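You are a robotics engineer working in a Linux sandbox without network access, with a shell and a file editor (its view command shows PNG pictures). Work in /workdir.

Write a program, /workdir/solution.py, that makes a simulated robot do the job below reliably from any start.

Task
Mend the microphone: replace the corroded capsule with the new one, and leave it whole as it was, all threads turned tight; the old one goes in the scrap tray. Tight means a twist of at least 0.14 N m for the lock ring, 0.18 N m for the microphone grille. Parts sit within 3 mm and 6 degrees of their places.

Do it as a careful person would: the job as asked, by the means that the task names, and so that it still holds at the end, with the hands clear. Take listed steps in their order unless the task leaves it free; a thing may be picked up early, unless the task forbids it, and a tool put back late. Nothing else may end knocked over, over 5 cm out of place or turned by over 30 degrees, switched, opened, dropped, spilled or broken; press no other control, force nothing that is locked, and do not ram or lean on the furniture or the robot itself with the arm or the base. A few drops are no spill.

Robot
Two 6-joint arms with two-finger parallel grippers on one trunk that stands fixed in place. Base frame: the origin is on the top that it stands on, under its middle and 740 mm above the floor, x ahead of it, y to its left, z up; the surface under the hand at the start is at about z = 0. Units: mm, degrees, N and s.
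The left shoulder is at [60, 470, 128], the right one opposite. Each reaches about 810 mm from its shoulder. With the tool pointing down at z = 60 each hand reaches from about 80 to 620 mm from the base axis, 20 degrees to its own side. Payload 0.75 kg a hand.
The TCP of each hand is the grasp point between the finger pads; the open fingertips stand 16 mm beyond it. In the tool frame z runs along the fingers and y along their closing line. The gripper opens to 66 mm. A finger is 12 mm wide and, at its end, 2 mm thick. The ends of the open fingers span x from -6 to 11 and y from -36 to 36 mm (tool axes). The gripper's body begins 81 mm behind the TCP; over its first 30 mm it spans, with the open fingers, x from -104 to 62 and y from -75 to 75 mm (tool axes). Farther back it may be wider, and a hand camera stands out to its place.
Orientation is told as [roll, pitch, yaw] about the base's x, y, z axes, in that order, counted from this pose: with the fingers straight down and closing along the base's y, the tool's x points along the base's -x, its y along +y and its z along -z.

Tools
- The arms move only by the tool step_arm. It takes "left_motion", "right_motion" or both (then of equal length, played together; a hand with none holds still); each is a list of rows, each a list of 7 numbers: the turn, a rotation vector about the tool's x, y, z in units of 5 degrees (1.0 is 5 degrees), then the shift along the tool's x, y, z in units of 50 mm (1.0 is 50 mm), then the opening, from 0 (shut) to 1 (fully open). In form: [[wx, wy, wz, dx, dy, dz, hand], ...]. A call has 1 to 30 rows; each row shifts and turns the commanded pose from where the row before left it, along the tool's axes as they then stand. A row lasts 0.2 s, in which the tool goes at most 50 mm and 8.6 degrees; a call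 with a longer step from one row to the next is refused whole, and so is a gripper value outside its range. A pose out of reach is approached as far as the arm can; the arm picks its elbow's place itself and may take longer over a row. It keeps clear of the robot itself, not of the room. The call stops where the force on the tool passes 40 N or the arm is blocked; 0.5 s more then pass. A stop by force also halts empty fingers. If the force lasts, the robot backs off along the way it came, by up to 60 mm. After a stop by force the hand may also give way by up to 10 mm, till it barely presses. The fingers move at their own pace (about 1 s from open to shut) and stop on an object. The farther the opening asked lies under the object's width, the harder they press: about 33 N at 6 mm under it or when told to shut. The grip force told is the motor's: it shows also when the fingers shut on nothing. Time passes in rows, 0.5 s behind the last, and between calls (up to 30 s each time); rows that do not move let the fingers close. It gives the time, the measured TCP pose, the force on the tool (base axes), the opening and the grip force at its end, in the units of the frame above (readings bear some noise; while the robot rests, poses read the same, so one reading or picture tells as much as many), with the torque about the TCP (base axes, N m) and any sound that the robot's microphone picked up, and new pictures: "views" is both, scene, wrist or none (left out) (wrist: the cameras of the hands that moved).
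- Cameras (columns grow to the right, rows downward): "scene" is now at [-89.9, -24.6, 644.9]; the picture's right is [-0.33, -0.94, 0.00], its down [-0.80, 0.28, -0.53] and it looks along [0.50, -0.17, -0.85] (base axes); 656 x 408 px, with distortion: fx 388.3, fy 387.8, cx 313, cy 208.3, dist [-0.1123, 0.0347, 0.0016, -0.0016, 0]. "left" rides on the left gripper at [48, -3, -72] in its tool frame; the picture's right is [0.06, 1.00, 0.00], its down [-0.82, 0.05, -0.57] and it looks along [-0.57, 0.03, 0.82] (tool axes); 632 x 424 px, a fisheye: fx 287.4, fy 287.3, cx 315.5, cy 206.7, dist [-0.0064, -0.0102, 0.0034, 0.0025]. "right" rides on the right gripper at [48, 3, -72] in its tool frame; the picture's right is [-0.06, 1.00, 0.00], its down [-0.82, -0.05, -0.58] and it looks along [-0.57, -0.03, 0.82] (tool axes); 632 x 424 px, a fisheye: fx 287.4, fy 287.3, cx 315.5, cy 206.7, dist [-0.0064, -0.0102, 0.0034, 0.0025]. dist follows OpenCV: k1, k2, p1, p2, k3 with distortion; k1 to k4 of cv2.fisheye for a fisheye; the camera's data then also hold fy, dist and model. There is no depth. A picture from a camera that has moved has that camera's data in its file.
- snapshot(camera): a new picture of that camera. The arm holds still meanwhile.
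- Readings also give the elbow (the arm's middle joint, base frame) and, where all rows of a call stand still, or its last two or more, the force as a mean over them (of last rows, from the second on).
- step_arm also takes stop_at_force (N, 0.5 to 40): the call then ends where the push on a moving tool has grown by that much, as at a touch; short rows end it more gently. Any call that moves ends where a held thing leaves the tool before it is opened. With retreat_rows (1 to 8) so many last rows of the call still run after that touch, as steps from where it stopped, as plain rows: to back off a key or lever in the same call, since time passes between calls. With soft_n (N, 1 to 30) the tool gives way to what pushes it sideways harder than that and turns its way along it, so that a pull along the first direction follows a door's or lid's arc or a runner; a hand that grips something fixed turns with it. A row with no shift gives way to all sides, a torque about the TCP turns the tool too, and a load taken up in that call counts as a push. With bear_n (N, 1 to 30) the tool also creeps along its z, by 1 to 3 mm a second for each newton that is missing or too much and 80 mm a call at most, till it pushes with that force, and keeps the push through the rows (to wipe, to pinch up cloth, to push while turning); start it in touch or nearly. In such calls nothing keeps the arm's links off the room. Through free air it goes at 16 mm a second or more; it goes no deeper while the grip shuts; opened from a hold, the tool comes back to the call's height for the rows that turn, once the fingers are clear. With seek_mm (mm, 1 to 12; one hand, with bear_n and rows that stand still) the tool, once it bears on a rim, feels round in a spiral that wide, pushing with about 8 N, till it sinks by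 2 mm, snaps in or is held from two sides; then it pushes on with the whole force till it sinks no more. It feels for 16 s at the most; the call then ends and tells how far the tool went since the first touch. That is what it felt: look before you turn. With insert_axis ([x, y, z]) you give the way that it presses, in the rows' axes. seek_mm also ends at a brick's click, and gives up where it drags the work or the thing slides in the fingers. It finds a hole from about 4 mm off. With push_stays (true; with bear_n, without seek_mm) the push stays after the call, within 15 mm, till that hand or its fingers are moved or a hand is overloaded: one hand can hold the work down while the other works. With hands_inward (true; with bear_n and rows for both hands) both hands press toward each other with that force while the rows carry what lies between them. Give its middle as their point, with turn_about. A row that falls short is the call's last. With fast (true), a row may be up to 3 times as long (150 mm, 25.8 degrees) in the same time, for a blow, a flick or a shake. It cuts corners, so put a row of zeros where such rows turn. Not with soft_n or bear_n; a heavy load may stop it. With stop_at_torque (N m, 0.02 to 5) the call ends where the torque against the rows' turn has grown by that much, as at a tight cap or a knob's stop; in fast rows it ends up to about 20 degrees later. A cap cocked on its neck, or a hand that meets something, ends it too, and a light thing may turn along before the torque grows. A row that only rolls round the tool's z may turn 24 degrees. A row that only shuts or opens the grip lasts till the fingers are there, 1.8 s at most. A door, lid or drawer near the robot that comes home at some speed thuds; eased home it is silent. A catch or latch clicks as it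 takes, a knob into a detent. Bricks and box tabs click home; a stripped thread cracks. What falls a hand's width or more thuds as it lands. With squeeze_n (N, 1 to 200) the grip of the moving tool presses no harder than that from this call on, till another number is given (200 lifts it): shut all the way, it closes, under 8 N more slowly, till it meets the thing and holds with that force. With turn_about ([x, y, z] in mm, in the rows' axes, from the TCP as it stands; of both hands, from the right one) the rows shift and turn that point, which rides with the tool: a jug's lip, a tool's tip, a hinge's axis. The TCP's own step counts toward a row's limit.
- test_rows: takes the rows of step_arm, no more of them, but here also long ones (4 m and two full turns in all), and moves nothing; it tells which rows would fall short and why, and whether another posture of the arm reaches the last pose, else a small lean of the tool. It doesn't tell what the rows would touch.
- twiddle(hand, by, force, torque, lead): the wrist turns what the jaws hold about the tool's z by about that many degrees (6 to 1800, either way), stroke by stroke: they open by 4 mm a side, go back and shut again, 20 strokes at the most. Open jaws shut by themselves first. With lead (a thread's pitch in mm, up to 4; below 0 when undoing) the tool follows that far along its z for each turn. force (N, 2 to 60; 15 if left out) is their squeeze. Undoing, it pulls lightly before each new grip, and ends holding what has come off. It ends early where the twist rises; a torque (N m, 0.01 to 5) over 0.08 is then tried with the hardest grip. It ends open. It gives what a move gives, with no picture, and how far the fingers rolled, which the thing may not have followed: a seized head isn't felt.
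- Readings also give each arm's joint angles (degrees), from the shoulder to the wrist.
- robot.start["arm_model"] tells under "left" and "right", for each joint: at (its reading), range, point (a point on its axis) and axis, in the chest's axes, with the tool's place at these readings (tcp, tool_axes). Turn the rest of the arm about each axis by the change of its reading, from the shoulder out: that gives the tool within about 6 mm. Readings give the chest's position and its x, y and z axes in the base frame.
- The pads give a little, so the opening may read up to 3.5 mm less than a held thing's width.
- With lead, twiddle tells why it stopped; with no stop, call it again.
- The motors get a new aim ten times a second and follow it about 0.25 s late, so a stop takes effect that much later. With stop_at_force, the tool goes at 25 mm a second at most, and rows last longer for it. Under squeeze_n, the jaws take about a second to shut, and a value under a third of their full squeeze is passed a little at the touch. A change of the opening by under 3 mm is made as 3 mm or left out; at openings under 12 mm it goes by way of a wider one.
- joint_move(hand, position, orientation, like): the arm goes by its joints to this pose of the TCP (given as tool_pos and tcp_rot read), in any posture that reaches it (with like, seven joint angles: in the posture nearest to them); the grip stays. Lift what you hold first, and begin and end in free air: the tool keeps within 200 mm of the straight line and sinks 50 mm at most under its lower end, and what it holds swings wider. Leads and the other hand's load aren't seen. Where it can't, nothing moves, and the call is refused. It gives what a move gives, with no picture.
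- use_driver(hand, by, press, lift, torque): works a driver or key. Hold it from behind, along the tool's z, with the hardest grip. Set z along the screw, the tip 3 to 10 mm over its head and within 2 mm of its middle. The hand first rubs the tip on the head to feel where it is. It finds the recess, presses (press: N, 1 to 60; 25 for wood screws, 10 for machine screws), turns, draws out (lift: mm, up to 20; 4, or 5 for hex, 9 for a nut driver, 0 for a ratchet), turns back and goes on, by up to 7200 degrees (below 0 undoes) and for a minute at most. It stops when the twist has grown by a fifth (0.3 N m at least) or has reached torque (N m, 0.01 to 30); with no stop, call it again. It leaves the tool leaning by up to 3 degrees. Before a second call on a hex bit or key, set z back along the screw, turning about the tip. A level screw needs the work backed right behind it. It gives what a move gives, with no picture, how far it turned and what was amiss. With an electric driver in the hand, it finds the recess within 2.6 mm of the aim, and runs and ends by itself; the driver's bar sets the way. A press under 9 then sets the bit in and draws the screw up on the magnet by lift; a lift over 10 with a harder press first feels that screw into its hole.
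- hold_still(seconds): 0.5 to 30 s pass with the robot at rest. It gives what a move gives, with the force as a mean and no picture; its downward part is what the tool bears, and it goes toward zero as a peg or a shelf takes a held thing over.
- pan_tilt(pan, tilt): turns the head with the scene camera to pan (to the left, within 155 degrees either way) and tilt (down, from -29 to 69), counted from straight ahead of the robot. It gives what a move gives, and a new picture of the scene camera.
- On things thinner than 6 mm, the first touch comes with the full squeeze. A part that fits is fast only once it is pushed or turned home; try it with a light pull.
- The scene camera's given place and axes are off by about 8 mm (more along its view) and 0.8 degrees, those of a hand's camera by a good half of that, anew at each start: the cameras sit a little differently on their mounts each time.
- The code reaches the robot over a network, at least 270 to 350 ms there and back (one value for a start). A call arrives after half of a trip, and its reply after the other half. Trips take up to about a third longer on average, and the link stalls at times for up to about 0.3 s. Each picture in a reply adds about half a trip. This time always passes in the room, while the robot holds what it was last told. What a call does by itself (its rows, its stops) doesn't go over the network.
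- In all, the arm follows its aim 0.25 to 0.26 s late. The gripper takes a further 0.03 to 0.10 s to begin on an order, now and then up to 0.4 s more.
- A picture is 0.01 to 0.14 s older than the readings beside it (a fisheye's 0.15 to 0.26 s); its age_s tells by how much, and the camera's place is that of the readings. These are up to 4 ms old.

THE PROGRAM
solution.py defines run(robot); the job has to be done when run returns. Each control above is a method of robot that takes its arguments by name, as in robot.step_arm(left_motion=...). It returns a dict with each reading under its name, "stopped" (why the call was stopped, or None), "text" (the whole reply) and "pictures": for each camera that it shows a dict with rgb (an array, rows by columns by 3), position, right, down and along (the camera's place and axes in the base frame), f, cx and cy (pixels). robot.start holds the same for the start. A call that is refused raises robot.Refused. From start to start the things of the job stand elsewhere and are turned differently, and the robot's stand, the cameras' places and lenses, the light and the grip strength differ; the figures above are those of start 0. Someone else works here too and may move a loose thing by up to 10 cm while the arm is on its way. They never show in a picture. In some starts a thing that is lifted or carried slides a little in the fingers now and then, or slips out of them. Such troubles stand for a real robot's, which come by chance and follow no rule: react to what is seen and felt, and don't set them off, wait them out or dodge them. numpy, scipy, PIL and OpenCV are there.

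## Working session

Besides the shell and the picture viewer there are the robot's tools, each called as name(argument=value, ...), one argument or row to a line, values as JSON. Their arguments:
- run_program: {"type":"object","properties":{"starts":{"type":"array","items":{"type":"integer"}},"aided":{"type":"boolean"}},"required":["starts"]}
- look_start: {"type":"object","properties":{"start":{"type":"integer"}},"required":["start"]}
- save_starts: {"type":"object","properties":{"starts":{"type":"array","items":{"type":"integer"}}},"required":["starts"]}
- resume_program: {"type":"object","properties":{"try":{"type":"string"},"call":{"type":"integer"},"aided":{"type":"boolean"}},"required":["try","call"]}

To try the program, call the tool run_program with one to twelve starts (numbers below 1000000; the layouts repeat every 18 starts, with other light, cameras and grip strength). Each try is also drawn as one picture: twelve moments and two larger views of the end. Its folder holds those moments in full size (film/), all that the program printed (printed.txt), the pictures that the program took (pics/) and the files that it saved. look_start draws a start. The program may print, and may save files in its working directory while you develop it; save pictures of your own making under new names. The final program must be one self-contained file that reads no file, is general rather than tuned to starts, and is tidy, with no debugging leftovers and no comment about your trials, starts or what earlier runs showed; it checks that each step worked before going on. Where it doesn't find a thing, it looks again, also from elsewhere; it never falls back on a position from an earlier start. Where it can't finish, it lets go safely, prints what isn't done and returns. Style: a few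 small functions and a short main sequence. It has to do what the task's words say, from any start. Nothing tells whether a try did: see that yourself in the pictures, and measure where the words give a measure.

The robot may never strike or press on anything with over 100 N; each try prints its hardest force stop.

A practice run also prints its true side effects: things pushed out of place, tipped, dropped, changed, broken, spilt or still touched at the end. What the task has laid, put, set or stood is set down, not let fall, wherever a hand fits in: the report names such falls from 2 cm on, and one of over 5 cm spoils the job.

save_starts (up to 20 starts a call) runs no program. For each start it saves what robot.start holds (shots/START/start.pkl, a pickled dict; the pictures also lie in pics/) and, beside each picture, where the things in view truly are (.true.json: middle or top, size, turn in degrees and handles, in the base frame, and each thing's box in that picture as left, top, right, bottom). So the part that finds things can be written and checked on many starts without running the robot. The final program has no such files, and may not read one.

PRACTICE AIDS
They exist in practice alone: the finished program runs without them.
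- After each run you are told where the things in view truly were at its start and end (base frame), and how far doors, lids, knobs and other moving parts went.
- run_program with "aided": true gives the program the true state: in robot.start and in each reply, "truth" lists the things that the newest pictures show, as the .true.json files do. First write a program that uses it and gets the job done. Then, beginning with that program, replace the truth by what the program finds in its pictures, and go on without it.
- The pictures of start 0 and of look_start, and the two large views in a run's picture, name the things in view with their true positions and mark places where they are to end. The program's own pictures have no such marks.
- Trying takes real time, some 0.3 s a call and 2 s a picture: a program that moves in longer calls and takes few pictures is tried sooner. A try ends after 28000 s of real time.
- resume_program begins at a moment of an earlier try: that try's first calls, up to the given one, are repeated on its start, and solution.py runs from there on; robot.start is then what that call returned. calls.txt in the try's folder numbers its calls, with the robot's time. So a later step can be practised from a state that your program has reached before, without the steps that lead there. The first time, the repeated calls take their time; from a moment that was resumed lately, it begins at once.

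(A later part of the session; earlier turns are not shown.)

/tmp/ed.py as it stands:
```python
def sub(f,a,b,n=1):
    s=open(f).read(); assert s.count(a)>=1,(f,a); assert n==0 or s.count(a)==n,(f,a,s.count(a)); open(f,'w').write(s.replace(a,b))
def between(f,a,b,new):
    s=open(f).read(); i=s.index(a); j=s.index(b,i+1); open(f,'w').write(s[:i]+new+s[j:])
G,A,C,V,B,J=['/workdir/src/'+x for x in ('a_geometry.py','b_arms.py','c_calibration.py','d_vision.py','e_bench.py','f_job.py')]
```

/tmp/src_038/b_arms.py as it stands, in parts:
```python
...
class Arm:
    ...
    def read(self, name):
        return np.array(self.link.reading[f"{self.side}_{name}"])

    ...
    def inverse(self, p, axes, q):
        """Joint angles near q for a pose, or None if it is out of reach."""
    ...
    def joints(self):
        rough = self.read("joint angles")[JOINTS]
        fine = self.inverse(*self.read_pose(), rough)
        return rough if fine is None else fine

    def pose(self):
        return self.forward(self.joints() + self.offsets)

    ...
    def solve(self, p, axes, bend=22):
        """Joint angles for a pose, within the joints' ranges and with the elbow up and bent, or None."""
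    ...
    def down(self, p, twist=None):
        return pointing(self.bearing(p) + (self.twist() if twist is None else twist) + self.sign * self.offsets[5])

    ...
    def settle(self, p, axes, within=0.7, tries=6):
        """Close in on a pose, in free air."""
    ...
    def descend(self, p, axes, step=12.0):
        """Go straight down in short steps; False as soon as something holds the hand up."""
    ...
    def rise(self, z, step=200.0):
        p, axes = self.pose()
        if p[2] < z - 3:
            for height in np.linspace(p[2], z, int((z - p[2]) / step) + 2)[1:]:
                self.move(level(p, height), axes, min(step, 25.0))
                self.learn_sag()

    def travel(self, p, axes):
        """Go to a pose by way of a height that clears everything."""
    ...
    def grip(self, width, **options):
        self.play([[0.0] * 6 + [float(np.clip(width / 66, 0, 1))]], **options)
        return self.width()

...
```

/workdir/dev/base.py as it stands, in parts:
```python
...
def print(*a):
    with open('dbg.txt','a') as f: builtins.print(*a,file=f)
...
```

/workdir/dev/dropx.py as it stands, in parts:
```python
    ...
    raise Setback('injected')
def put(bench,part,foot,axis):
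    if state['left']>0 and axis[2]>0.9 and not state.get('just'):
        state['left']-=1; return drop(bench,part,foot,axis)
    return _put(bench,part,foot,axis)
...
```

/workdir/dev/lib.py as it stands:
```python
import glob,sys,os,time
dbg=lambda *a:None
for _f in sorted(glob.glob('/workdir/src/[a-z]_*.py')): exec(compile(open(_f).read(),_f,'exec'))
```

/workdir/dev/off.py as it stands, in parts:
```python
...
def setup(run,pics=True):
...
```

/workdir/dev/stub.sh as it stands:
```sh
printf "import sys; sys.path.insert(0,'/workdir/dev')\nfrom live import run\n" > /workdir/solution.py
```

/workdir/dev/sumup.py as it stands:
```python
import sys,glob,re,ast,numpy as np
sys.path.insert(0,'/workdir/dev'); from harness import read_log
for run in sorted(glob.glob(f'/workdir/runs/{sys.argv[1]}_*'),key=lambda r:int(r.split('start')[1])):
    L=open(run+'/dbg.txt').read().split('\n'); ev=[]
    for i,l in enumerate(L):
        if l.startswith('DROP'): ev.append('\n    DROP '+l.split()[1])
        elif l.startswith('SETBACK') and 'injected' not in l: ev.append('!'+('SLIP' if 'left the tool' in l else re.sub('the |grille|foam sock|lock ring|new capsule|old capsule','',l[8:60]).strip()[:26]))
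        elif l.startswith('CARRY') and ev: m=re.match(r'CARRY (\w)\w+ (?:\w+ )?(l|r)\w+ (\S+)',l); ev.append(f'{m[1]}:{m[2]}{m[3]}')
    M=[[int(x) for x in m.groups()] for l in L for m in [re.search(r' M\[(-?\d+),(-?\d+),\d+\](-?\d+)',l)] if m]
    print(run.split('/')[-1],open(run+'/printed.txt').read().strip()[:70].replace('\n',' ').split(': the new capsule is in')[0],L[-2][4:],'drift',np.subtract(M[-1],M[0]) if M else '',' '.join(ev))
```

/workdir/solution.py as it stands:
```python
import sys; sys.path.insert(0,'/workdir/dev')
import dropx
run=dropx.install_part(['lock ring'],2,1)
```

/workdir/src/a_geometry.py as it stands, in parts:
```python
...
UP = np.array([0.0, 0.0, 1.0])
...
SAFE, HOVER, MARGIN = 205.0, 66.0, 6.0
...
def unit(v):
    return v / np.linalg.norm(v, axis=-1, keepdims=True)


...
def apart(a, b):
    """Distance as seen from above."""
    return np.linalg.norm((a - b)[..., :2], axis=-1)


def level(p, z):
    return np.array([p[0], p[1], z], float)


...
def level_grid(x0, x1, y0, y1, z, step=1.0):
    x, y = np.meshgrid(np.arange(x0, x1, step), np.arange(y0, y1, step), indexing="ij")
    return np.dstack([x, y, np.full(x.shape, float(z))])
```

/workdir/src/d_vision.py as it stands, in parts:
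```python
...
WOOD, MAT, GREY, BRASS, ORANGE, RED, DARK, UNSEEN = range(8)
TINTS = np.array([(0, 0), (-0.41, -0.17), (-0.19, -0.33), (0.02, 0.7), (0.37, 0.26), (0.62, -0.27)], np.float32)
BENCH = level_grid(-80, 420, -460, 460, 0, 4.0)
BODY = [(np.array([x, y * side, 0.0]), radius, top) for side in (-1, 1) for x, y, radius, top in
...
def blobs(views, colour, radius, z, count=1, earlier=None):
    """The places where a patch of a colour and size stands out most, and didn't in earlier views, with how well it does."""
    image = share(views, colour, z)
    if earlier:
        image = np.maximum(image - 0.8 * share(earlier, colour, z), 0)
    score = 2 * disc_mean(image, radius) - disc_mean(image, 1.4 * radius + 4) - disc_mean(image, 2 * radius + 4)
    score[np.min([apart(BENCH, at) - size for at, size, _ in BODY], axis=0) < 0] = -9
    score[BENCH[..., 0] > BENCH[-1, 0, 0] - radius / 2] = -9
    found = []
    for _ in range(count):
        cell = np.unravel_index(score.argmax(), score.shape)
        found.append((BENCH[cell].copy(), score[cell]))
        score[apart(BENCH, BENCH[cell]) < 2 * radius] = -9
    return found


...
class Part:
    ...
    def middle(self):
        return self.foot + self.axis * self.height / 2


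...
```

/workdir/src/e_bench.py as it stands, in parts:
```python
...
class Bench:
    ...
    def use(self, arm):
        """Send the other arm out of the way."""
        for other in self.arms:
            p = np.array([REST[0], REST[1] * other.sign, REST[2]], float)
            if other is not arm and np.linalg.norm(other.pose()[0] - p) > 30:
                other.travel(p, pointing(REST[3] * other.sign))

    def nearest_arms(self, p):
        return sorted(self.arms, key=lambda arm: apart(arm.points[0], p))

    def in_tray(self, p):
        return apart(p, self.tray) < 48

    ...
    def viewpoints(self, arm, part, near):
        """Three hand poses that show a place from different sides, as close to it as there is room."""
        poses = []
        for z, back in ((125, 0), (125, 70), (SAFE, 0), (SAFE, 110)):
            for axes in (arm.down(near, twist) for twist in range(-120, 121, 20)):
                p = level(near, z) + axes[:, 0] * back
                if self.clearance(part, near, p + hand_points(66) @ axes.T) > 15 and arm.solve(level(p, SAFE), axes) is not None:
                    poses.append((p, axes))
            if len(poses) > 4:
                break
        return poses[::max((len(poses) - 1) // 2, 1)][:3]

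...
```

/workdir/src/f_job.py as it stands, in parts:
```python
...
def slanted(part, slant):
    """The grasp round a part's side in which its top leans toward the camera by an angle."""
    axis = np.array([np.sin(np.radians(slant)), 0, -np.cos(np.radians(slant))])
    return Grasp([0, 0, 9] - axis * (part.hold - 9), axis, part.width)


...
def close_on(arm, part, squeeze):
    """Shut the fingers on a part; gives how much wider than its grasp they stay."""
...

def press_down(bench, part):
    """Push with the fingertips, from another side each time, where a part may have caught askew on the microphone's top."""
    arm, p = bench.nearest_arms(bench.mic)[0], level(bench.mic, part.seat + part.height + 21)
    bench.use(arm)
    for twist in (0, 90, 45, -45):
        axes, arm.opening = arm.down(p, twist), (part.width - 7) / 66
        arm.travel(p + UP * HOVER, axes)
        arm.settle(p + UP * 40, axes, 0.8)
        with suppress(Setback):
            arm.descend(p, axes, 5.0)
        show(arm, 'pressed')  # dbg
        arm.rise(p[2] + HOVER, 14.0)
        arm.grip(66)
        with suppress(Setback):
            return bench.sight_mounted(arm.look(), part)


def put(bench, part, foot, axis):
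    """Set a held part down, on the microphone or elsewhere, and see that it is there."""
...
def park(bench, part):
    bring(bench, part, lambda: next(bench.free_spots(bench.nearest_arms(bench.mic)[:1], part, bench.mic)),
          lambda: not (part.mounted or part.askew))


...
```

View /workdir/runs/049_start2002/film.png

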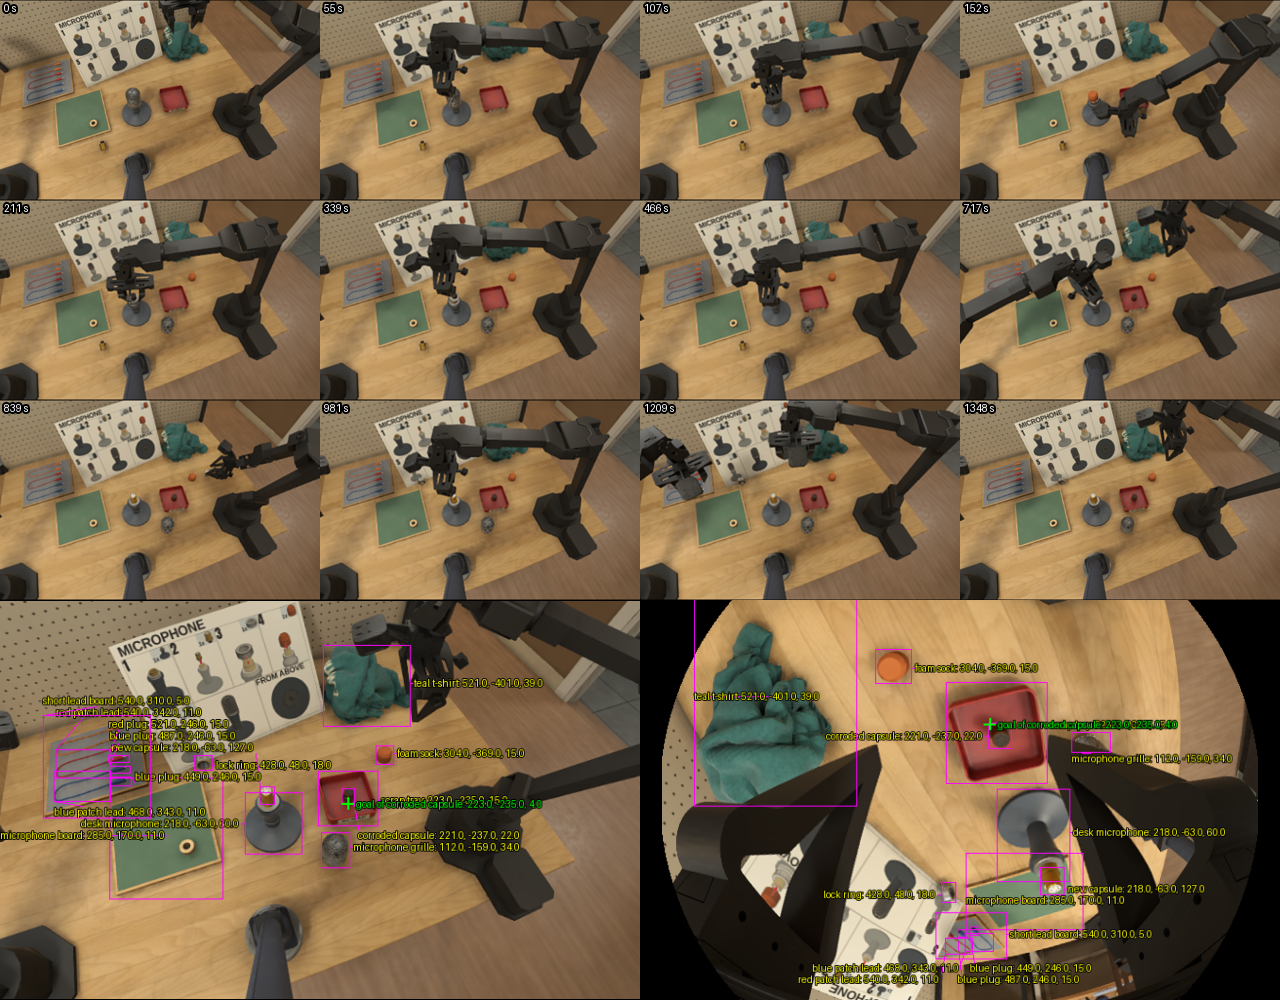

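```bash
cd /workdir && cat > /tmp/e2.py <<'EOF'
exec(open('/tmp/ed.py').read())
between(J,"def press_down(bench, part):","def put(bench",'''def feel_for(bench, part):
    """Shut the fingers round the microphone's top, where a part may have caught askew, and keep it if it is there."""
    arm, p = bench.nearest_arms(bench.mic)[0], level(bench.mic, part.seat + part.hold + 10)
    axes, arm.opening, part.grasp = arm.down(p, 0), 1.0, slanted(part, 0)
    bench.use(arm)
    arm.travel(p + UP * HOVER, axes)
    arm.settle(p + UP * 38, axes, 2.0)
    with suppress(Setback):
        if arm.descend(p, axes):
            arm.settle(p, axes, 1.0)
            close_on(arm, part, part.squeeze)
            part.holder, part.laid = arm, False
    if not part.holder:
        arm.grip(66)
    arm.rise(p[2] + HOVER, 14.0)


''')
sub(J,"        press_down(bench, part)\n","        feel_for(bench, part)\n")
sub(J,"lambda: not (part.mounted or part.askew))","lambda: not (part.mounted or part.askew or bench.in_tray(part.middle())))")
sub(B,"arm.solve(level(p, SAFE), axes) is not None","arm.solve(level(p, SAFE), axes, 36) is not None")
sub(A,'''        p, axes = self.pose()
        if p[2] < z - 3:
''','''        """Go straight up to a height, or a little toward the shoulder where that is out of reach."""
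        p, axes = self.pose()
        if p[2] < z - 3:
            if self.inverse(level(p, z), axes, self.joints() + self.offsets) is None:
                p = p + 40 * unit(level(self.points[0] - p, 0))
''')
EOF
python /tmp/e2.py; cat dev/stuck.py | head -30
```

```text
from off import *
import lib
lib.dbg=lambda *a:None
def bench_of(run):
    log,arms,views=setup(run,())
    class Rb: start=fat(log[0][2])
    b=Bench(Rb); b.arms=arms; b.survey=lambda poses:views[:18]; keep=lib.calibrate; lib.calibrate=lambda *a:1; b.start(); lib.calibrate=keep
    return b
def options(b,part):
    for arm in b.arms:
        tilt=90-90*round(part.axis[2]); row=[]
        for g in grasps(part,tilt,tilt):
            bestgap=-99
            for spin in range(0,360,10):
                axes=frame_of(part.axis)@turn(UP*spin)@frame_of(g.axis).T
                if axes[2,2]<-0.4 and abs(axes[2,1])<(part.radius-8)/35:
                    p=part.foot-axes@g.foot; pts=p+hand_points(g.width+18)@axes.T
                    if arm.solve(p,axes,22) is not None: bestgap=max(bestgap,b.clearance(part,part.middle(),pts))
            row.append(round(bestgap))
        print(arm.side,row)
if __name__=='__main__':
    b=bench_of('045_start2005'); g,f,r,o,n=b.parts
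    g.rests(np.array([92,184,0.]),UP); o.rests(level(b.tray,4),UP); n.foot=level(b.mic,109); n.mounted=True; f.rests(np.array([113,99,3.8]),UP); options(b,f)
    b=bench_of('038_start44'); g,f,r,o,n=b.parts
    g.rests(np.array([84,-100,0.]),UP); f.rests(np.array([138,-183,0.]),UP); r.rests(np.array([175,-100,0.]),UP); n.rests(np.array([134,38,0.]),UP)
    for a in (72,162): ax=turn(UP*a)@[1.,0,0]; o.rests(np.array([246,-90,12.])-ax*18,ax); options(b,o)
```

```bash
cd /workdir && cat > /tmp/e3.py <<'EOF'
exec(open('/tmp/ed.py').read())
sub(J,"part.holder, part.laid = arm, False","part.holder, part.axis = arm, UP")
sub(V,"level_grid(-80, 420,","level_grid(-80, 460,")
EOF
python /tmp/e3.py; cat dev/off.py | head -30; cat > /tmp/ext.py <<'EOF'
import sys; sys.path.insert(0,'/workdir/dev')
from off import *
import lib
lib.dbg=lambda *a:None
done=set()
for run in sorted(glob.glob('/workdir/runs/0[34]*_start*'),reverse=True):
    name=run.split('/')[-1]; st=name.split('start')[1]
    if st in done or not os.path.exists(run+'/log.pk'): continue
    try:
        log,arms,views=setup(name,())
        T={k:np.array([t for t in log[0][2]['truth'] if k in t['name'] and 'centre' in t][0]['centre']) for k in ('desk','new caps','tray')}
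    except Exception as e: continue
    done.add(st); out=[]
    for k,c,r,z in (('desk',GREY,62,8),('tray',RED,58,12),('new caps',BRASS,12,22)):
        b=blobs(views[:18],c,r,z,3); far=[s for p,s in b if p[0]>390]
        out.append(f"{apart(b[0][0],T[k]):3.0f} {b[0][1]:.2f} far {max(far+[0]):.2f}")
    print(name,' | '.join(out),flush=True)
    if len(done)>=30: break
EOF
timeout 560 python /tmp/ext.py
```

```text
import sys,os; sys.path.insert(0,'/workdir/dev')
from lib import *; from harness import *
def setup(run,pics=True):
    log=read_log('/workdir/runs/'+run)
    class Rb: start=fat(log[0][2])
    link=Link(Rb); arms=[Arm(link,s) for s in ('left','right')]; views=[]
    for i,(name,k,r) in enumerate(log[1:],1):
        if 'left_tool_pos' in r: link.reading=r
        for a in arms:
            if a.side in r['pictures'] and (pics is True or len(views)<18 or i in pics):
                v=a.view(fat(r)); v.n=i; v.truth=r.get('truth'); v.file=r['pictures'][a.side]['file']; views.append(v)
    for a in arms: a.wood=wood_tint([v for v in views[:18] if v.arm is a])
    key='/workdir/dev/cache_%s.pk'%abs(int(Rb.start['pictures']['left']['rgb'].sum()))
    if not os.path.exists(key):
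        calibrate(arms,views[:18]); pickle.dump([(a.offsets,a.mount) for a in arms],open(key,'wb'))
    for a,(o,m) in zip(arms,pickle.load(open(key,'rb'))):
        a.offsets,a.mount=o,m
    for v in views: v.arm.place_camera(v)
    return log,arms,views
PAL=np.array([(200,170,110),(60,140,70),(150,150,170),(255,230,0),(255,110,0),(220,0,0),(0,0,0),(0,0,255)],np.uint8)
def paint(v,items,scale=2,col=(0,255,0)):
    im=cv2.resize(v.rgb,None,fx=scale,fy=scale,interpolation=cv2.INTER_CUBIC)
    for shape,foot,axis in items:
        for u in outline(v,shape,foot,frame_of(axis))[1][::2]: cv2.circle(im,tuple(np.round(((u+.5)*scale-.5)*16).astype(int)),12,col,-1,cv2.LINE_AA,4)
    return im
def save(ims,cols,name='s'):
    ims=list(ims)+[np.zeros_like(ims[0])]*(-len(ims)%cols)
    Image.fromarray(np.vstack([np.hstack(ims[k:k+cols]) for k in range(0,len(ims),cols)])).save(f'/workdir/pics/{name}.png')
049_start2009   3 0.92 far 0.28 |   7 0.71 far 0.00 |   4 0.39 far 0.00
049_start2006   4 0.88 far 0.28 |   3 0.85 far 0.00 |   4 0.58 far 0.00
049_start2003   7 0.91 far 0.29 |   7 0.89 far 0.00 |   5 0.36 far 0.00
049_start2002   7 0.90 far 0.36 |   3 0.66 far 0.00 |  16 0.31 far 0.02
046_start2008   9 0.90 far 0.34 |   7 0.89 far 0.00 |  11 0.56 far 0.00
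045_start2007   4 0.89 far 0.45 |   7 0.65 far 0.00 |   8 0.51 far 0.00
045_start2004   4 0.93 far 0.31 |   2 0.91 far 0.00 |   6 0.34 far 0.00
040_start2000   3 0.90 far 0.31 |   1 0.81 far 0.00 |   2 0.55 far 0.00
038_start52   1 0.89 far 0.39 |   6 0.80 far 0.01 |   2 0.53 far 0.00
038_start46   9 0.89 far 0.33 |   7 0.90 far 0.00 |  11 0.55 far 0.00
038_start45   4 0.92 far 0.45 |   7 0.67 far 0.00 |   8 0.49 far 0.00
038_start44   4 0.90 far 0.30 |   3 0.84 far 0.00 |   4 0.59 far 0.00
038_start41  10 0.71 far 0.18 |   4 0.77 far 0.00 |   4 0.25 far 0.00
038_start40   7 0.89 far 0.34 |   3 0.67 far 0.00 |  16 0.29 far 0.00
038_start38   3 0.92 far 0.31 |   1 0.83 far 0.00 |   2 0.52 far 0.00
038_start37   3 0.92 far 0.31 |   6 0.72 far 0.00 |   3 0.47 far 0.02
038_start36   4 0.91 far 0.38 |   5 0.89 far 0.00 |   4 0.61 far 0.00
037_start1019   3 0.91 far 0.26 |   7 0.72 far 0.00 |   4 0.42 far 0.00
037_start1017   4 0.93 far 0.47 |   7 0.65 far 0.00 |   4 0.47 far 0.00
037_start1014   1 0.91 far 0.29 |   2 0.91 far 0.00 |   6 0.40 far 0.00
037_start1008   4 0.91 far 0.37 |   5 0.85 far 0.00 |   4 0.63 far 0.00
037_start1002   2 0.89 far 0.33 |   5 0.89 far 0.00 |   8 0.34 far 0.00
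037_start1001   3 0.90 far 0.29 |   7 0.72 far 0.00 |   4 0.35 far 0.00
035_start33   1 0.93 far 0.32 |   7 0.89 far 0.00 |   6 0.37 far 0.00
035_start30   2 0.92 far 0.33 |   9 0.90 far 0.00 |   8 0.32 far 0.00
035_start27   4 0.92 far 0.45 |   7 0.66 far 0.00 |   8 0.45 far 0.00
035_start26   4 0.90 far 0.27 |   3 0.82 far 0.00 |   4 0.62 far 0.00
035_start23   7 0.93 far 0.31 |   7 0.91 far 0.00 |   5 0.34 far 0.00
035_start21   3 0.92 far 0.44 |   6 0.81 far 0.00 |   8 0.29 far 0.00
035_start20   1 0.93 far 0.30 |   1 0.82 far 0.00 |   2 0.55 far 0.00
```

```bash
cd /workdir && python - <<'EOF'
exec(open('/tmp/ed.py').read())
sub(V,"BENCH[-1, 0, 0] - radius / 2] = -9","BENCH[-1, 0, 0] - radius] = -9")
EOF
sh dev/stub.sh
```

```text
(no output)
```

run_program(
  starts=[2010,2011,2012,2013,2014,2015,2016,2017],
  aided=true,
)

```text
start 2010: the program ran to its end; ended at 857 s after 484 calls; force stops 0; side effects: none; picture: runs/050_start2010/film.png
truly, at the start (base frame, mm): desk microphone middle [180.0, 2.0, 60.0], turned -73.0 degrees; new capsule middle [141.0, 154.0, 12.0], turned 63.0 degrees; microphone grille middle [180.0, 2.0, 134.0], turned -73.0 degrees; scrap tray top [266.0, -177.0, 4.0], turned -75.0 degrees; microphone board middle [285.0, 220.0, 11.0], turned -90.0 degrees; scrap tray middle [266.0, -177.0, 15.0], turned -75.0 degrees; blue plug middle [449.0, 296.0, 15.0], turned 49.0 degrees; microphone leaflet middle [552.0, 1.0, 133.0], turned -93.0 degrees; blue plug middle [487.0, 296.0, 15.0], turned 42.0 degrees; red plug middle [521.0, 296.0, 15.0], turned 42.0 degrees; red plug middle [559.0, 296.0, 15.0], turned 76.0 degrees; blue patch lead middle [468.0, 393.0, 11.0]; orange plug middle [593.0,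 296.0, 15.0], turned 54.0 degrees; short lead board middle [540.0, 360.0, 5.0], turned -90.0 degrees; red patch lead middle [540.0, 392.0, 11.0]; teal t-shirt middle [522.0, -352.0, 44.0], its own corners (two of the hem, then the upper outer ends) [[428.0, -360.0, 4.0], [532.0, -334.0, 2.0], [441.0, -481.0, 12.0], [453.0, -293.0, 1.0]], the middle of its top edge [632.0, -384.0, 4.0], 12% lying open
truly, at the end (base frame, mm): desk microphone middle [178.0, 3.0, 60.0], turned -74.0 degrees; microphone grille middle [178.0, 3.0, 134.0], turned -43.0 degrees; corroded capsule middle [264.0, -170.0, 22.0], turned -92.0 degrees; scrap tray top [266.0, -177.0, 4.0], turned -75.0 degrees; microphone board middle [285.0, 220.0, 11.0], turned -90.0 degrees; scrap tray middle [266.0, -177.0, 15.0], turned -75.0 degrees; blue plug middle [449.0, 296.0, 15.0], turned 49.0 degrees; blue patch lead middle [468.0, 393.0, 11.0]; blue plug middle [487.0, 296.0, 15.0], turned 42.0 degrees; teal t-shirt middle [522.0, -352.0, 44.0], its own corners (two of the hem, then the upper outer ends) [[428.0, -360.0, 4.0], [532.0, -334.0, 2.0], [441.0, -481.0, 12.0], [453.0, -293.0, 1.0]], the middle of its top edge [632.0, -384.0, 4.0], 12% lying open; red plug middle [521.0, 296.0, 15.0], turned 42.0 degrees; red patch lead middle [540.0, 392.0, 11.0]; short lead board middle [540.0, 360.0, 5.0], turned -90.0 degrees; red plug middle [559.0, 296.0, 15.0], turned 76.0 degrees; orange plug middle [593.0, 296.0, 15.0], turned 54.0 degrees
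Done: the new capsule is in, both threads are tight and the old capsule is in the scrap tray.

start 2011: the program ran to its end; ended at 859 s after 518 calls; force stops 0; side effects: none; picture: runs/050_start2011/film.png
truly, at the start (base frame, mm): desk microphone middle [183.0, -13.0, 60.0], turned -50.0 degrees; new capsule middle [77.0, 159.0, 18.0], turned -49.0 degrees; microphone grille middle [183.0, -13.0, 134.0], turned -50.0 degrees; scrap tray top [182.0, -187.0, 4.0], turned -89.0 degrees; microphone board middle [232.0, 211.0, 11.0], turned -94.0 degrees; scrap tray middle [182.0, -187.0, 15.0], turned -89.0 degrees; microphone leaflet middle [546.0, -25.0, 133.0], turned -90.0 degrees; blue plug middle [399.0, 296.0, 15.0], turned 49.0 degrees; blue plug middle [437.0, 296.0, 15.0], turned 42.0 degrees; red plug middle [471.0, 296.0, 15.0], turned 42.0 degrees; red plug middle [509.0, 296.0, 15.0], turned 76.0 degrees; teal t-shirt middle [472.0, -352.0, 44.0], its own corners (two of the hem, then the upper outer ends) [[378.0, -360.0, 4.0], [482.0, -334.0, 2.0], [391.0, -481.0, 12.0], [403.0, -293.0, 1.0]], the middle of its top edge [582.0, -384.0, 4.0], 12% lying open; orange plug middle [543.0, 296.0, 15.0], turned 54.0 degrees; blue patch lead middle [418.0, 393.0, 11.0]; short lead board middle [490.0, 360.0, 5.0], turned -90.0 degrees; orange plug middle [581.0, 296.0, 15.0], turned 153.0 degrees
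truly, at the end (base frame, mm): desk microphone middle [183.0, -13.0, 60.0], turned -50.0 degrees; microphone grille middle [183.0, -13.0, 134.0], turned -5.0 degrees; corroded capsule middle [186.0, -181.0, 22.0], turned -62.0 degrees; scrap tray top [182.0, -187.0, 4.0], turned -89.0 degrees; microphone board middle [232.0, 211.0, 11.0], turned -94.0 degrees; scrap tray middle [182.0, -187.0, 15.0], turned -89.0 degrees; blue plug middle [399.0, 296.0, 15.0], turned 49.0 degrees; blue patch lead middle [418.0, 393.0, 11.0]; blue plug middle [437.0, 296.0, 15.0], turned 42.0 degrees; teal t-shirt middle [472.0, -352.0, 44.0], its own corners (two of the hem, then the upper outer ends) [[378.0, -360.0, 4.0], [482.0, -334.0, 2.0], [391.0, -481.0, 12.0], [403.0, -293.0, 1.0]], the middle of its top edge [582.0, -384.0, 4.0], 12% lying open; red plug middle [471.0, 296.0, 15.0], turned 42.0 degrees; red patch lead middle [490.0, 392.0, 11.0]; short lead board middle [490.0, 360.0, 5.0], turned -90.0 degrees; red plug middle [509.0, 296.0, 15.0], turned 76.0 degrees; orange plug middle [543.0, 296.0, 15.0], turned 54.0 degrees; orange patch lead middle [562.0, 393.0, 11.0]
Done: the new capsule is in, both threads are tight and the old capsule is in the scrap tray.

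start 2012: the program ran to its end; ended at 766 s after 423 calls; force stops 0; side effects: none; picture: runs/050_start2012/film.png
truly, at the start (base frame, mm): desk microphone middle [188.0, -26.0, 60.0], turned -63.0 degrees; new capsule middle [225.0, 170.0, 29.0], turned -90.0 degrees; microphone grille middle [188.0, -26.0, 134.0], turned -63.0 degrees; scrap tray top [212.0, -186.0, 4.0], turned -94.0 degrees; scrap tray middle [212.0, -186.0, 15.0], turned -94.0 degrees; microphone board middle [285.0, 220.0, 11.0], turned -90.0 degrees; microphone leaflet middle [559.0, -6.0, 133.0], turned -85.0 degrees; teal t-shirt middle [522.0, -352.0, 44.0], its own corners (two of the hem, then the upper outer ends) [[428.0, -360.0, 4.0], [532.0, -334.0, 2.0], [441.0, -481.0, 12.0], [453.0, -293.0, 1.0]], the middle of its top edge [632.0, -384.0, 4.0], 12% lying open; blue plug middle [449.0, 296.0, 15.0], turned 49.0 degrees; blue plug middle [487.0, 296.0, 15.0], turned 42.0 degrees; red plug middle [521.0, 296.0, 15.0], turned 42.0 degrees; red plug middle [559.0, 296.0, 15.0], turned 76.0 degrees
truly, at the end (base frame, mm): desk microphone middle [188.0, -26.0, 60.0], turned -63.0 degrees; microphone grille middle [188.0, -26.0, 134.0], turned -6.0 degrees; corroded capsule middle [218.0, -182.0, 22.0], turned -73.0 degrees; scrap tray top [212.0, -186.0, 4.0], turned -94.0 degrees; microphone board middle [284.0, 222.0, 11.0], turned -91.0 degrees; scrap tray middle [212.0, -186.0, 15.0], turned -94.0 degrees; blue plug middle [449.0, 296.0, 15.0], turned 49.0 degrees; blue patch lead middle [468.0, 393.0, 11.0]; blue plug middle [487.0, 296.0, 15.0], turned 42.0 degrees; teal t-shirt middle [522.0, -352.0, 44.0], its own corners (two of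 the hem, then the upper outer ends) [[428.0, -360.0, 4.0], [532.0, -334.0, 2.0], [441.0, -481.0, 12.0], [453.0, -293.0, 1.0]], the middle of its top edge [632.0, -384.0, 4.0], 12% lying open; red plug middle [521.0, 296.0, 15.0], turned 42.0 degrees; red patch lead middle [540.0, 392.0, 11.0]; short lead board middle [540.0, 360.0, 5.0], turned -90.0 degrees; red plug middle [559.0, 296.0, 15.0], turned 76.0 degrees; orange plug middle [593.0, 296.0, 15.0], turned 54.0 degrees
Done: the new capsule is in, both threads are tight and the old capsule is in the scrap tray.

start 2013: the program ran to its end; ended at 802 s after 440 calls; force stops 0; side effects: none; picture: runs/050_start2013/film.png
truly, at the start (base frame, mm): desk microphone middle [197.0, -15.0, 60.0], turned -115.0 degrees; new capsule middle [159.0, 154.0, 18.0], turned 122.0 degrees; microphone grille middle [197.0, -15.0, 134.0], turned -115.0 degrees; scrap tray top [278.0, -184.0, 4.0], turned -95.0 degrees; scrap tray middle [278.0, -184.0, 15.0], turned -95.0 degrees; microphone board middle [285.0, 220.0, 11.0], turned -90.0 degrees; microphone leaflet middle [553.0, -11.0, 133.0], turned -88.0 degrees; blue plug middle [449.0, 296.0, 15.0], turned 49.0 degrees; blue plug middle [487.0, 296.0, 15.0], turned 42.0 degrees; red plug middle [521.0, 296.0, 15.0], turned 42.0 degrees; teal t-shirt middle [522.0, -352.0, 44.0], its own corners (two of the hem, then the upper outer ends) [[428.0, -360.0, 4.0], [532.0, -333.0, 2.0], [441.0, -481.0, 12.0], [453.0, -293.0, 1.0]], the middle of its top edge [632.0, -384.0, 4.0], 12% lying open; red plug middle [559.0, 296.0, 15.0], turned 76.0 degrees; blue patch lead middle [468.0, 393.0, 11.0]; orange plug middle [593.0, 296.0, 15.0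], turned 54.0 degrees; short lead board middle [540.0, 360.0, 5.0], turned -90.0 degrees; red patch lead middle [540.0, 392.0, 11.0]
truly, at the end (base frame, mm): desk microphone middle [197.0, -16.0, 60.0], turned -115.0 degrees; microphone grille middle [197.0, -16.0, 134.0], turned -84.0 degrees; corroded capsule middle [284.0, -180.0, 22.0], turned -133.0 degrees; scrap tray top [278.0, -184.0, 4.0], turned -95.0 degrees; microphone board middle [285.0, 220.0, 11.0], turned -90.0 degrees; scrap tray middle [278.0, -184.0, 15.0], turned -95.0 degrees; blue plug middle [449.0, 296.0, 15.0], turned 49.0 degrees; blue patch lead middle [468.0, 393.0, 11.0]; blue plug middle [487.0, 296.0, 15.0], turned 42.0 degrees; teal t-shirt middle [522.0, -352.0, 44.0], its own corners (two of the hem, then the upper outer ends) [[428.0, -360.0, 4.0], [532.0, -333.0, 2.0], [441.0, -481.0, 12.0], [453.0, -293.0, 1.0]], the middle of its top edge [632.0, -384.0, 4.0], 12% lying open; red plug middle [521.0, 296.0, 15.0], turned 42.0 degrees; red patch lead middle [540.0, 392.0, 11.0]; short lead board middle [540.0, 360.0, 5.0], turned -90.0 degrees; red plug middle [559.0, 296.0, 15.0], turned 76.0 degrees; orange plug middle [593.0, 296.0, 15.0], turned 54.0 degrees
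Done: the new capsule is in, both threads are tight and the old capsule is in the scrap tray.

start 2014: the program ran to its end; ended at 752 s after 430 calls; force stops 0; side effects: none; picture: runs/050_start2014/film.png
truly, at the start (base frame, mm): desk microphone middle [247.0, 35.0, 60.0], turned -56.0 degrees; new capsule middle [102.0, 155.0, 18.0], turned 80.0 degrees; microphone grille middle [247.0, 35.0, 134.0], turned -56.0 degrees; scrap tray top [228.0, -154.0, 4.0], turned -88.0 degrees; scrap tray middle [228.0, -154.0, 15.0], turned -88.0 degrees; microphone leaflet middle [473.0, 37.0, 133.0], turned -86.0 degrees; microphone board middle [235.0, 270.0, 11.0], turned -90.0 degrees; teal t-shirt middle [472.0, -302.0, 44.0], its own corners (two of the hem, then the upper outer ends) [[378.0, -310.0, 4.0], [482.0, -284.0, 2.0], [391.0, -431.0, 12.0], [403.0, -243.0, 1.0]], the middle of its top edge [582.0, -334.0, 4.0], 12% lying open; blue plug middle [399.0, 346.0, 15.0], turned 49.0 degrees; blue plug middle [437.0, 346.0, 15.0], turned 42.0 degrees; red plug middle [471.0, 346.0, 15.0], turned 42.0 degrees; red plug middle [509.0, 346.0, 15.0], turned 76.0 degrees
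truly, at the end (base frame, mm): desk microphone middle [247.0, 36.0, 60.0], turned -55.0 degrees; microphone grille middle [247.0, 36.0, 134.0], turned 7.0 degrees; corroded capsule middle [226.0, -148.0, 22.0], turned -64.0 degrees; scrap tray top [228.0, -154.0, 4.0], turned -88.0 degrees; microphone board middle [235.0, 270.0, 11.0], turned -90.0 degrees; blue plug middle [399.0, 346.0, 15.0], turned 49.0 degrees; scrap tray middle [228.0, -154.0, 15.0], turned -88.0 degrees; blue plug middle [437.0, 346.0, 15.0], turned 42.0 degrees; teal t-shirt middle [472.0, -302.0, 44.0], its own corners (two of the hem, then the upper outer ends) [[378.0, -310.0, 4.0], [482.0, -284.0, 2.0], [391.0, -431.0, 12.0], [403.0, -243.0, 1.0]], the middle of its top edge [582.0, -334.0, 4.0], 12% lying open; blue patch lead middle [418.0, 443.0, 11.0]; red plug middle [471.0, 346.0, 15.0], turned 42.0 degrees; red plug middle [509.0, 346.0, 15.0], turned 76.0 degrees; short lead board middle [490.0, 410.0, 5.0], turned -90.0 degrees; red patch lead middle [490.0, 442.0, 11.0]; orange plug middle [543.0, 346.0, 15.0], turned 54.0 degrees; microphone leaflet middle [473.0, 37.0, 133.0], turned -86.0 degrees
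Done: the new capsule is in, both threads are tight and the old capsule is in the scrap tray.

start 2015: the program ran to its end; ended at 796 s after 459 calls; force stops 0; side effects: none; picture: runs/050_start2015/film.png
truly, at the start (base frame, mm): desk microphone middle [198.0, -3.0, 60.0], turned -107.0 degrees; new capsule middle [176.0, 147.0, 27.0], turned 169.0 degrees; microphone grille middle [198.0, -3.0, 134.0], turned -107.0 degrees; scrap tray top [223.0, -185.0, 4.0], turned -90.0 degrees; microphone board middle [280.0, 224.0, 11.0], turned -88.0 degrees; scrap tray middle [223.0, -185.0, 15.0], turned -90.0 degrees; microphone leaflet middle [533.0, -8.0, 133.0], turned -91.0 degrees; blue plug middle [449.0, 296.0, 15.0], turned 49.0 degrees; blue plug middle [487.0, 296.0, 15.0], turned 42.0 degrees; red plug middle [521.0, 296.0, 15.0], turned 42.0 degrees; teal t-shirt middle [522.0, -352.0, 44.0], its own corners (two of the hem, then the upper outer ends) [[428.0, -360.0, 4.0], [532.0, -334.0, 2.0], [441.0, -481.0, 12.0], [453.0, -293.0, 1.0]], the middle of its top edge [632.0, -384.0, 4.0], 12% lying open; red plug middle [559.0, 296.0, 15.0], turned 76.0 degrees; blue patch lead middle [468.0, 393.0, 11.0]; orange plug middle [593.0, 296.0, 15.0], turned 54.0 degrees; short lead board middle [540.0, 360.0, 5.0], turned -90.0 degrees; red patch lead middle [540.0, 392.0, 11.0]
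truly, at the end (base frame, mm): desk microphone middle [200.0, -6.0, 60.0], turned -112.0 degrees; microphone grille middle [200.0, -6.0, 134.0], turned -91.0 degrees; corroded capsule middle [229.0, -183.0, 22.0], turned -116.0 degrees; scrap tray top [223.0, -185.0, 4.0], turned -90.0 degrees; microphone board middle [280.0, 224.0, 11.0], turned -88.0 degrees; scrap tray middle [223.0, -185.0, 15.0], turned -90.0 degrees; blue plug middle [449.0, 296.0, 15.0], turned 49.0 degrees; blue patch lead middle [468.0, 393.0, 11.0]; teal t-shirt middle [522.0, -352.0, 44.0], its own corners (two of the hem, then the upper outer ends) [[428.0, -360.0, 4.0], [532.0, -334.0, 2.0], [441.0, -481.0, 12.0], [453.0, -293.0, 1.0]], the middle of its top edge [632.0, -384.0, 4.0], 12% lying open; blue plug middle [487.0, 296.0, 15.0], turned 42.0 degrees; red plug middle [521.0, 296.0, 15.0], turned 42.0 degrees; red patch lead middle [540.0, 392.0, 11.0]; short lead board middle [540.0, 360.0, 5.0], turned -90.0 degrees; red plug middle [559.0, 296.0, 15.0], turned 76.0 degrees; orange plug middle [593.0, 296.0, 15.0], turned 54.0 degrees
Done: the new capsule is in, both threads are tight and the old capsule is in the scrap tray.

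start 2016: the program ran to its end; ended at 1040 s after 559 calls; force stops 0; side effects: none; picture: runs/050_start2016/film.png
truly, at the start (base frame, mm): desk microphone middle [275.0, -6.0, 60.0], turned -74.0 degrees; new capsule middle [91.0, 113.0, 18.0], turned -179.0 degrees; microphone grille middle [275.0, -6.0, 134.0], turned -74.0 degrees; scrap tray top [227.0, -196.0, 4.0], turned -104.0 degrees; scrap tray middle [227.0, -196.0, 15.0], turned -104.0 degrees; microphone leaflet middle [497.0, -13.0, 133.0], turned -95.0 degrees; microphone board middle [235.0, 220.0, 11.0], turned -90.0 degrees; teal t-shirt middle [472.0, -352.0, 44.0], its own corners (two of the hem, then the upper outer ends) [[378.0, -360.0, 4.0], [482.0, -334.0, 2.0], [391.0, -481.0, 12.0], [403.0, -293.0, 1.0]], the middle of its top edge [582.0, -384.0, 4.0], 12% lying open; blue plug middle [399.0, 296.0, 15.0], turned 49.0 degrees; blue plug middle [437.0, 296.0, 15.0], turned 42.0 degrees; red plug middle [471.0, 296.0, 15.0], turned 42.0 degrees; red plug middle [509.0, 296.0, 15.0], turned 76.0 degrees; blue patch lead middle [418.0, 393.0, 11.0]; orange plug middle [543.0, 296.0, 15.0], turned 54.0 degrees
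truly, at the end (base frame, mm): desk microphone middle [275.0, -6.0, 60.0], turned -74.0 degrees; microphone grille middle [275.0, -6.0, 134.0], turned -16.0 degrees; corroded capsule middle [226.0, -192.0, 22.0], turned -84.0 degrees; scrap tray top [227.0, -196.0, 4.0], turned -104.0 degrees; microphone board middle [233.0, 223.0, 11.0], turned -89.0 degrees; scrap tray middle [227.0, -196.0, 15.0], turned -104.0 degrees; blue plug middle [399.0, 296.0, 15.0], turned 49.0 degrees; blue patch lead middle [418.0, 393.0, 11.0]; blue plug middle [437.0, 296.0, 15.0], turned 42.0 degrees; teal t-shirt middle [472.0, -352.0, 44.0], its own corners (two of the hem, then the upper outer ends) [[378.0, -360.0, 4.0], [482.0, -334.0, 2.0], [391.0, -481.0, 12.0], [403.0, -293.0, 1.0]], the middle of its top edge [582.0, -384.0, 4.0], 12% lying open; red plug middle [471.0, 296.0, 15.0], turned 42.0 degrees; red patch lead middle [490.0, 392.0, 11.0]; short lead board middle [490.0, 360.0, 5.0], turned -90.0 degrees; red plug middle [509.0, 296.0, 15.0], turned 76.0 degrees; orange plug middle [543.0, 296.0, 15.0], turned 54.0 degrees; orange patch lead middle [562.0, 393.0, 11.0]
Done: the new capsule is in, both threads are tight and the old capsule is in the scrap tray.

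start 2017: the program ran to its end; ended at 992 s after 551 calls; force stops 0; side effects: none; picture: runs/050_start2017/film.png
truly, at the start (base frame, mm): desk microphone middle [215.0, 49.0, 60.0], turned -121.0 degrees; new capsule middle [139.0, 216.0, 18.0], turned 160.0 degrees; microphone grille middle [215.0, 49.0, 134.0], turned -121.0 degrees; scrap tray top [245.0, -137.0, 4.0], turned -85.0 degrees; microphone board middle [285.0, 270.0, 11.0], turned -90.0 degrees; scrap tray middle [245.0, -137.0, 15.0], turned -85.0 degrees; blue plug middle [449.0, 346.0, 15.0], turned 49.0 degrees; microphone leaflet middle [571.0, 39.0, 133.0], turned -97.0 degrees; blue plug middle [487.0, 346.0, 15.0], turned 42.0 degrees; red plug middle [521.0, 346.0, 15.0], turned 42.0 degrees; red plug middle [559.0, 346.0, 15.0], turned 76.0 degrees; blue patch lead middle [468.0, 443.0, 11.0]; teal t-shirt middle [522.0, -302.0, 44.0], its own corners (two of the hem, then the upper outer ends) [[428.0, -310.0, 4.0], [532.0, -284.0, 2.0], [441.0, -431.0, 12.0], [453.0, -243.0, 1.0]], the middle of its top edge [632.0, -334.0, 4.0], 12% lying open; orange plug middle [593.0, 346.0, 15.0], turned 54.0 degrees; short lead board middle [540.0, 410.0, 5.0], turned -90.0 degrees; red patch lead middle [540.0, 442.0, 11.0]
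truly, at the end (base frame, mm): desk microphone middle [215.0, 48.0, 60.0], turned -120.0 degrees; microphone grille middle [215.0, 48.0, 134.0], turned -74.0 degrees; corroded capsule middle [251.0, -135.0, 22.0], turned -130.0 degrees; scrap tray top [245.0, -137.0, 4.0], turned -85.0 degrees; microphone board middle [285.0, 270.0, 11.0], turned -90.0 degrees; scrap tray middle [245.0, -137.0, 15.0], turned -85.0 degrees; blue plug middle [449.0, 346.0, 15.0], turned 49.0 degrees; blue plug middle [487.0, 346.0, 15.0], turned 42.0 degrees; blue patch lead middle [468.0, 443.0, 11.0]; teal t-shirt middle [522.0, -302.0, 44.0], its own corners (two of the hem, then the upper outer ends) [[428.0, -310.0, 4.0], [532.0, -284.0, 2.0], [441.0, -431.0, 12.0], [453.0, -243.0, 1.0]], the middle of its top edge [632.0, -334.0, 4.0], 12% lying open; red plug middle [521.0, 346.0, 15.0], turned 42.0 degrees; short lead board middle [540.0, 410.0, 5.0], turned -90.0 degrees; red plug middle [559.0, 346.0, 15.0], turned 76.0 degrees; red patch lead middle [540.0, 442.0, 11.0]; orange plug middle [593.0, 346.0, 15.0], turned 54.0 degrees
Done: the new capsule is in, both threads are tight and the old capsule is in the scrap tray.
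```

```bash
cd /workdir; python dev/sumup.py 050 | cut -c1-300; for s in 2010 2015 2016; do grep -E "wound|tighten" runs/050_start$s/dbg.txt | awk '{printf "%s ", ($2=="wound"? "w"$3 : $3)} END{print ""}'; done; grep -E "^      \[" runs/050_start2015/dbg.txt | awk '{m=""; for(i=1;i<=NF;i++) if ($i ~ /^M\[/) m=$i; if (m!="" && m!=p) {printf "%s%s ", $1, m; p=m}}'
```

```text
050_start2010 Done calls 484 sim 857.1 cpu 26 drift [-2  1 -1] 
050_start2011 Done calls 518 sim 859.1 cpu 24 drift [0 0 0] 
050_start2012 Done calls 423 sim 765.4 cpu 27 drift [0 0 0] 
050_start2013 Done calls 440 sim 801.5 cpu 29 drift [ 0 -1  0] !isn't where it was n:l0 l:r0 f:r0 g:r0
050_start2014 Done calls 430 sim 752.0 cpu 22 drift [0 1 1] 
050_start2015 Done calls 459 sim 795.6 cpu 22 drift [ 2 -3 -5] 
050_start2016 Done calls 559 sim 1039.7 cpu 28 drift [0 0 0] !isn't on microphone f:l-15 !fingers missed f:l-15 !fingers missed f:l-30 g:r0
050_start2017 Done calls 551 sim 992.0 cpu 31 drift [ 0 -1  1] !isn't on microphone f:r120 f:r45 f:r-15 !a place is out of reach f:l0 g:l0
w1031 w768 w440 w110 w0 w1031 w783 w470 w156 w0 w300 w614 w929 w1083 0.20 0.28 0.21 0.22 0.44 w315 w615 w914 w1082 0.27 0.26 0.31 0.31 0.30 0.48 
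w1031 w763 w435 w106 w0 w1031 w779 w465 w151 w0 w296 w611 w925 w1086 0.18 0.21 0.26 0.18 0.28 0.47 w311 w610 w910 w1089 0.17 0.24 0.22 0.30 0.28 0.28 0.51 
w1030 w769 w441 w111 w0 w1031 w784 w470 w156 w0 w301 w615 w930 w1070 0.19 0.27 0.28 0.28 0.48 w315 w615 w914 w1079 0.25 0.27 0.28 0.32 0.40 
[21]M[198,-3,60]-107 [123]M[197,-3,60]-107 [255]M[198,-3,60]-107 [286]M[199,-6,60]-110 [303]M[199,-6,60]-111 [338]M[199,-6,60]-110 [384]M[199,-6,60]-111 [396]M[200,-6,60]-111 [406]M[200,-6,60]-112 
```

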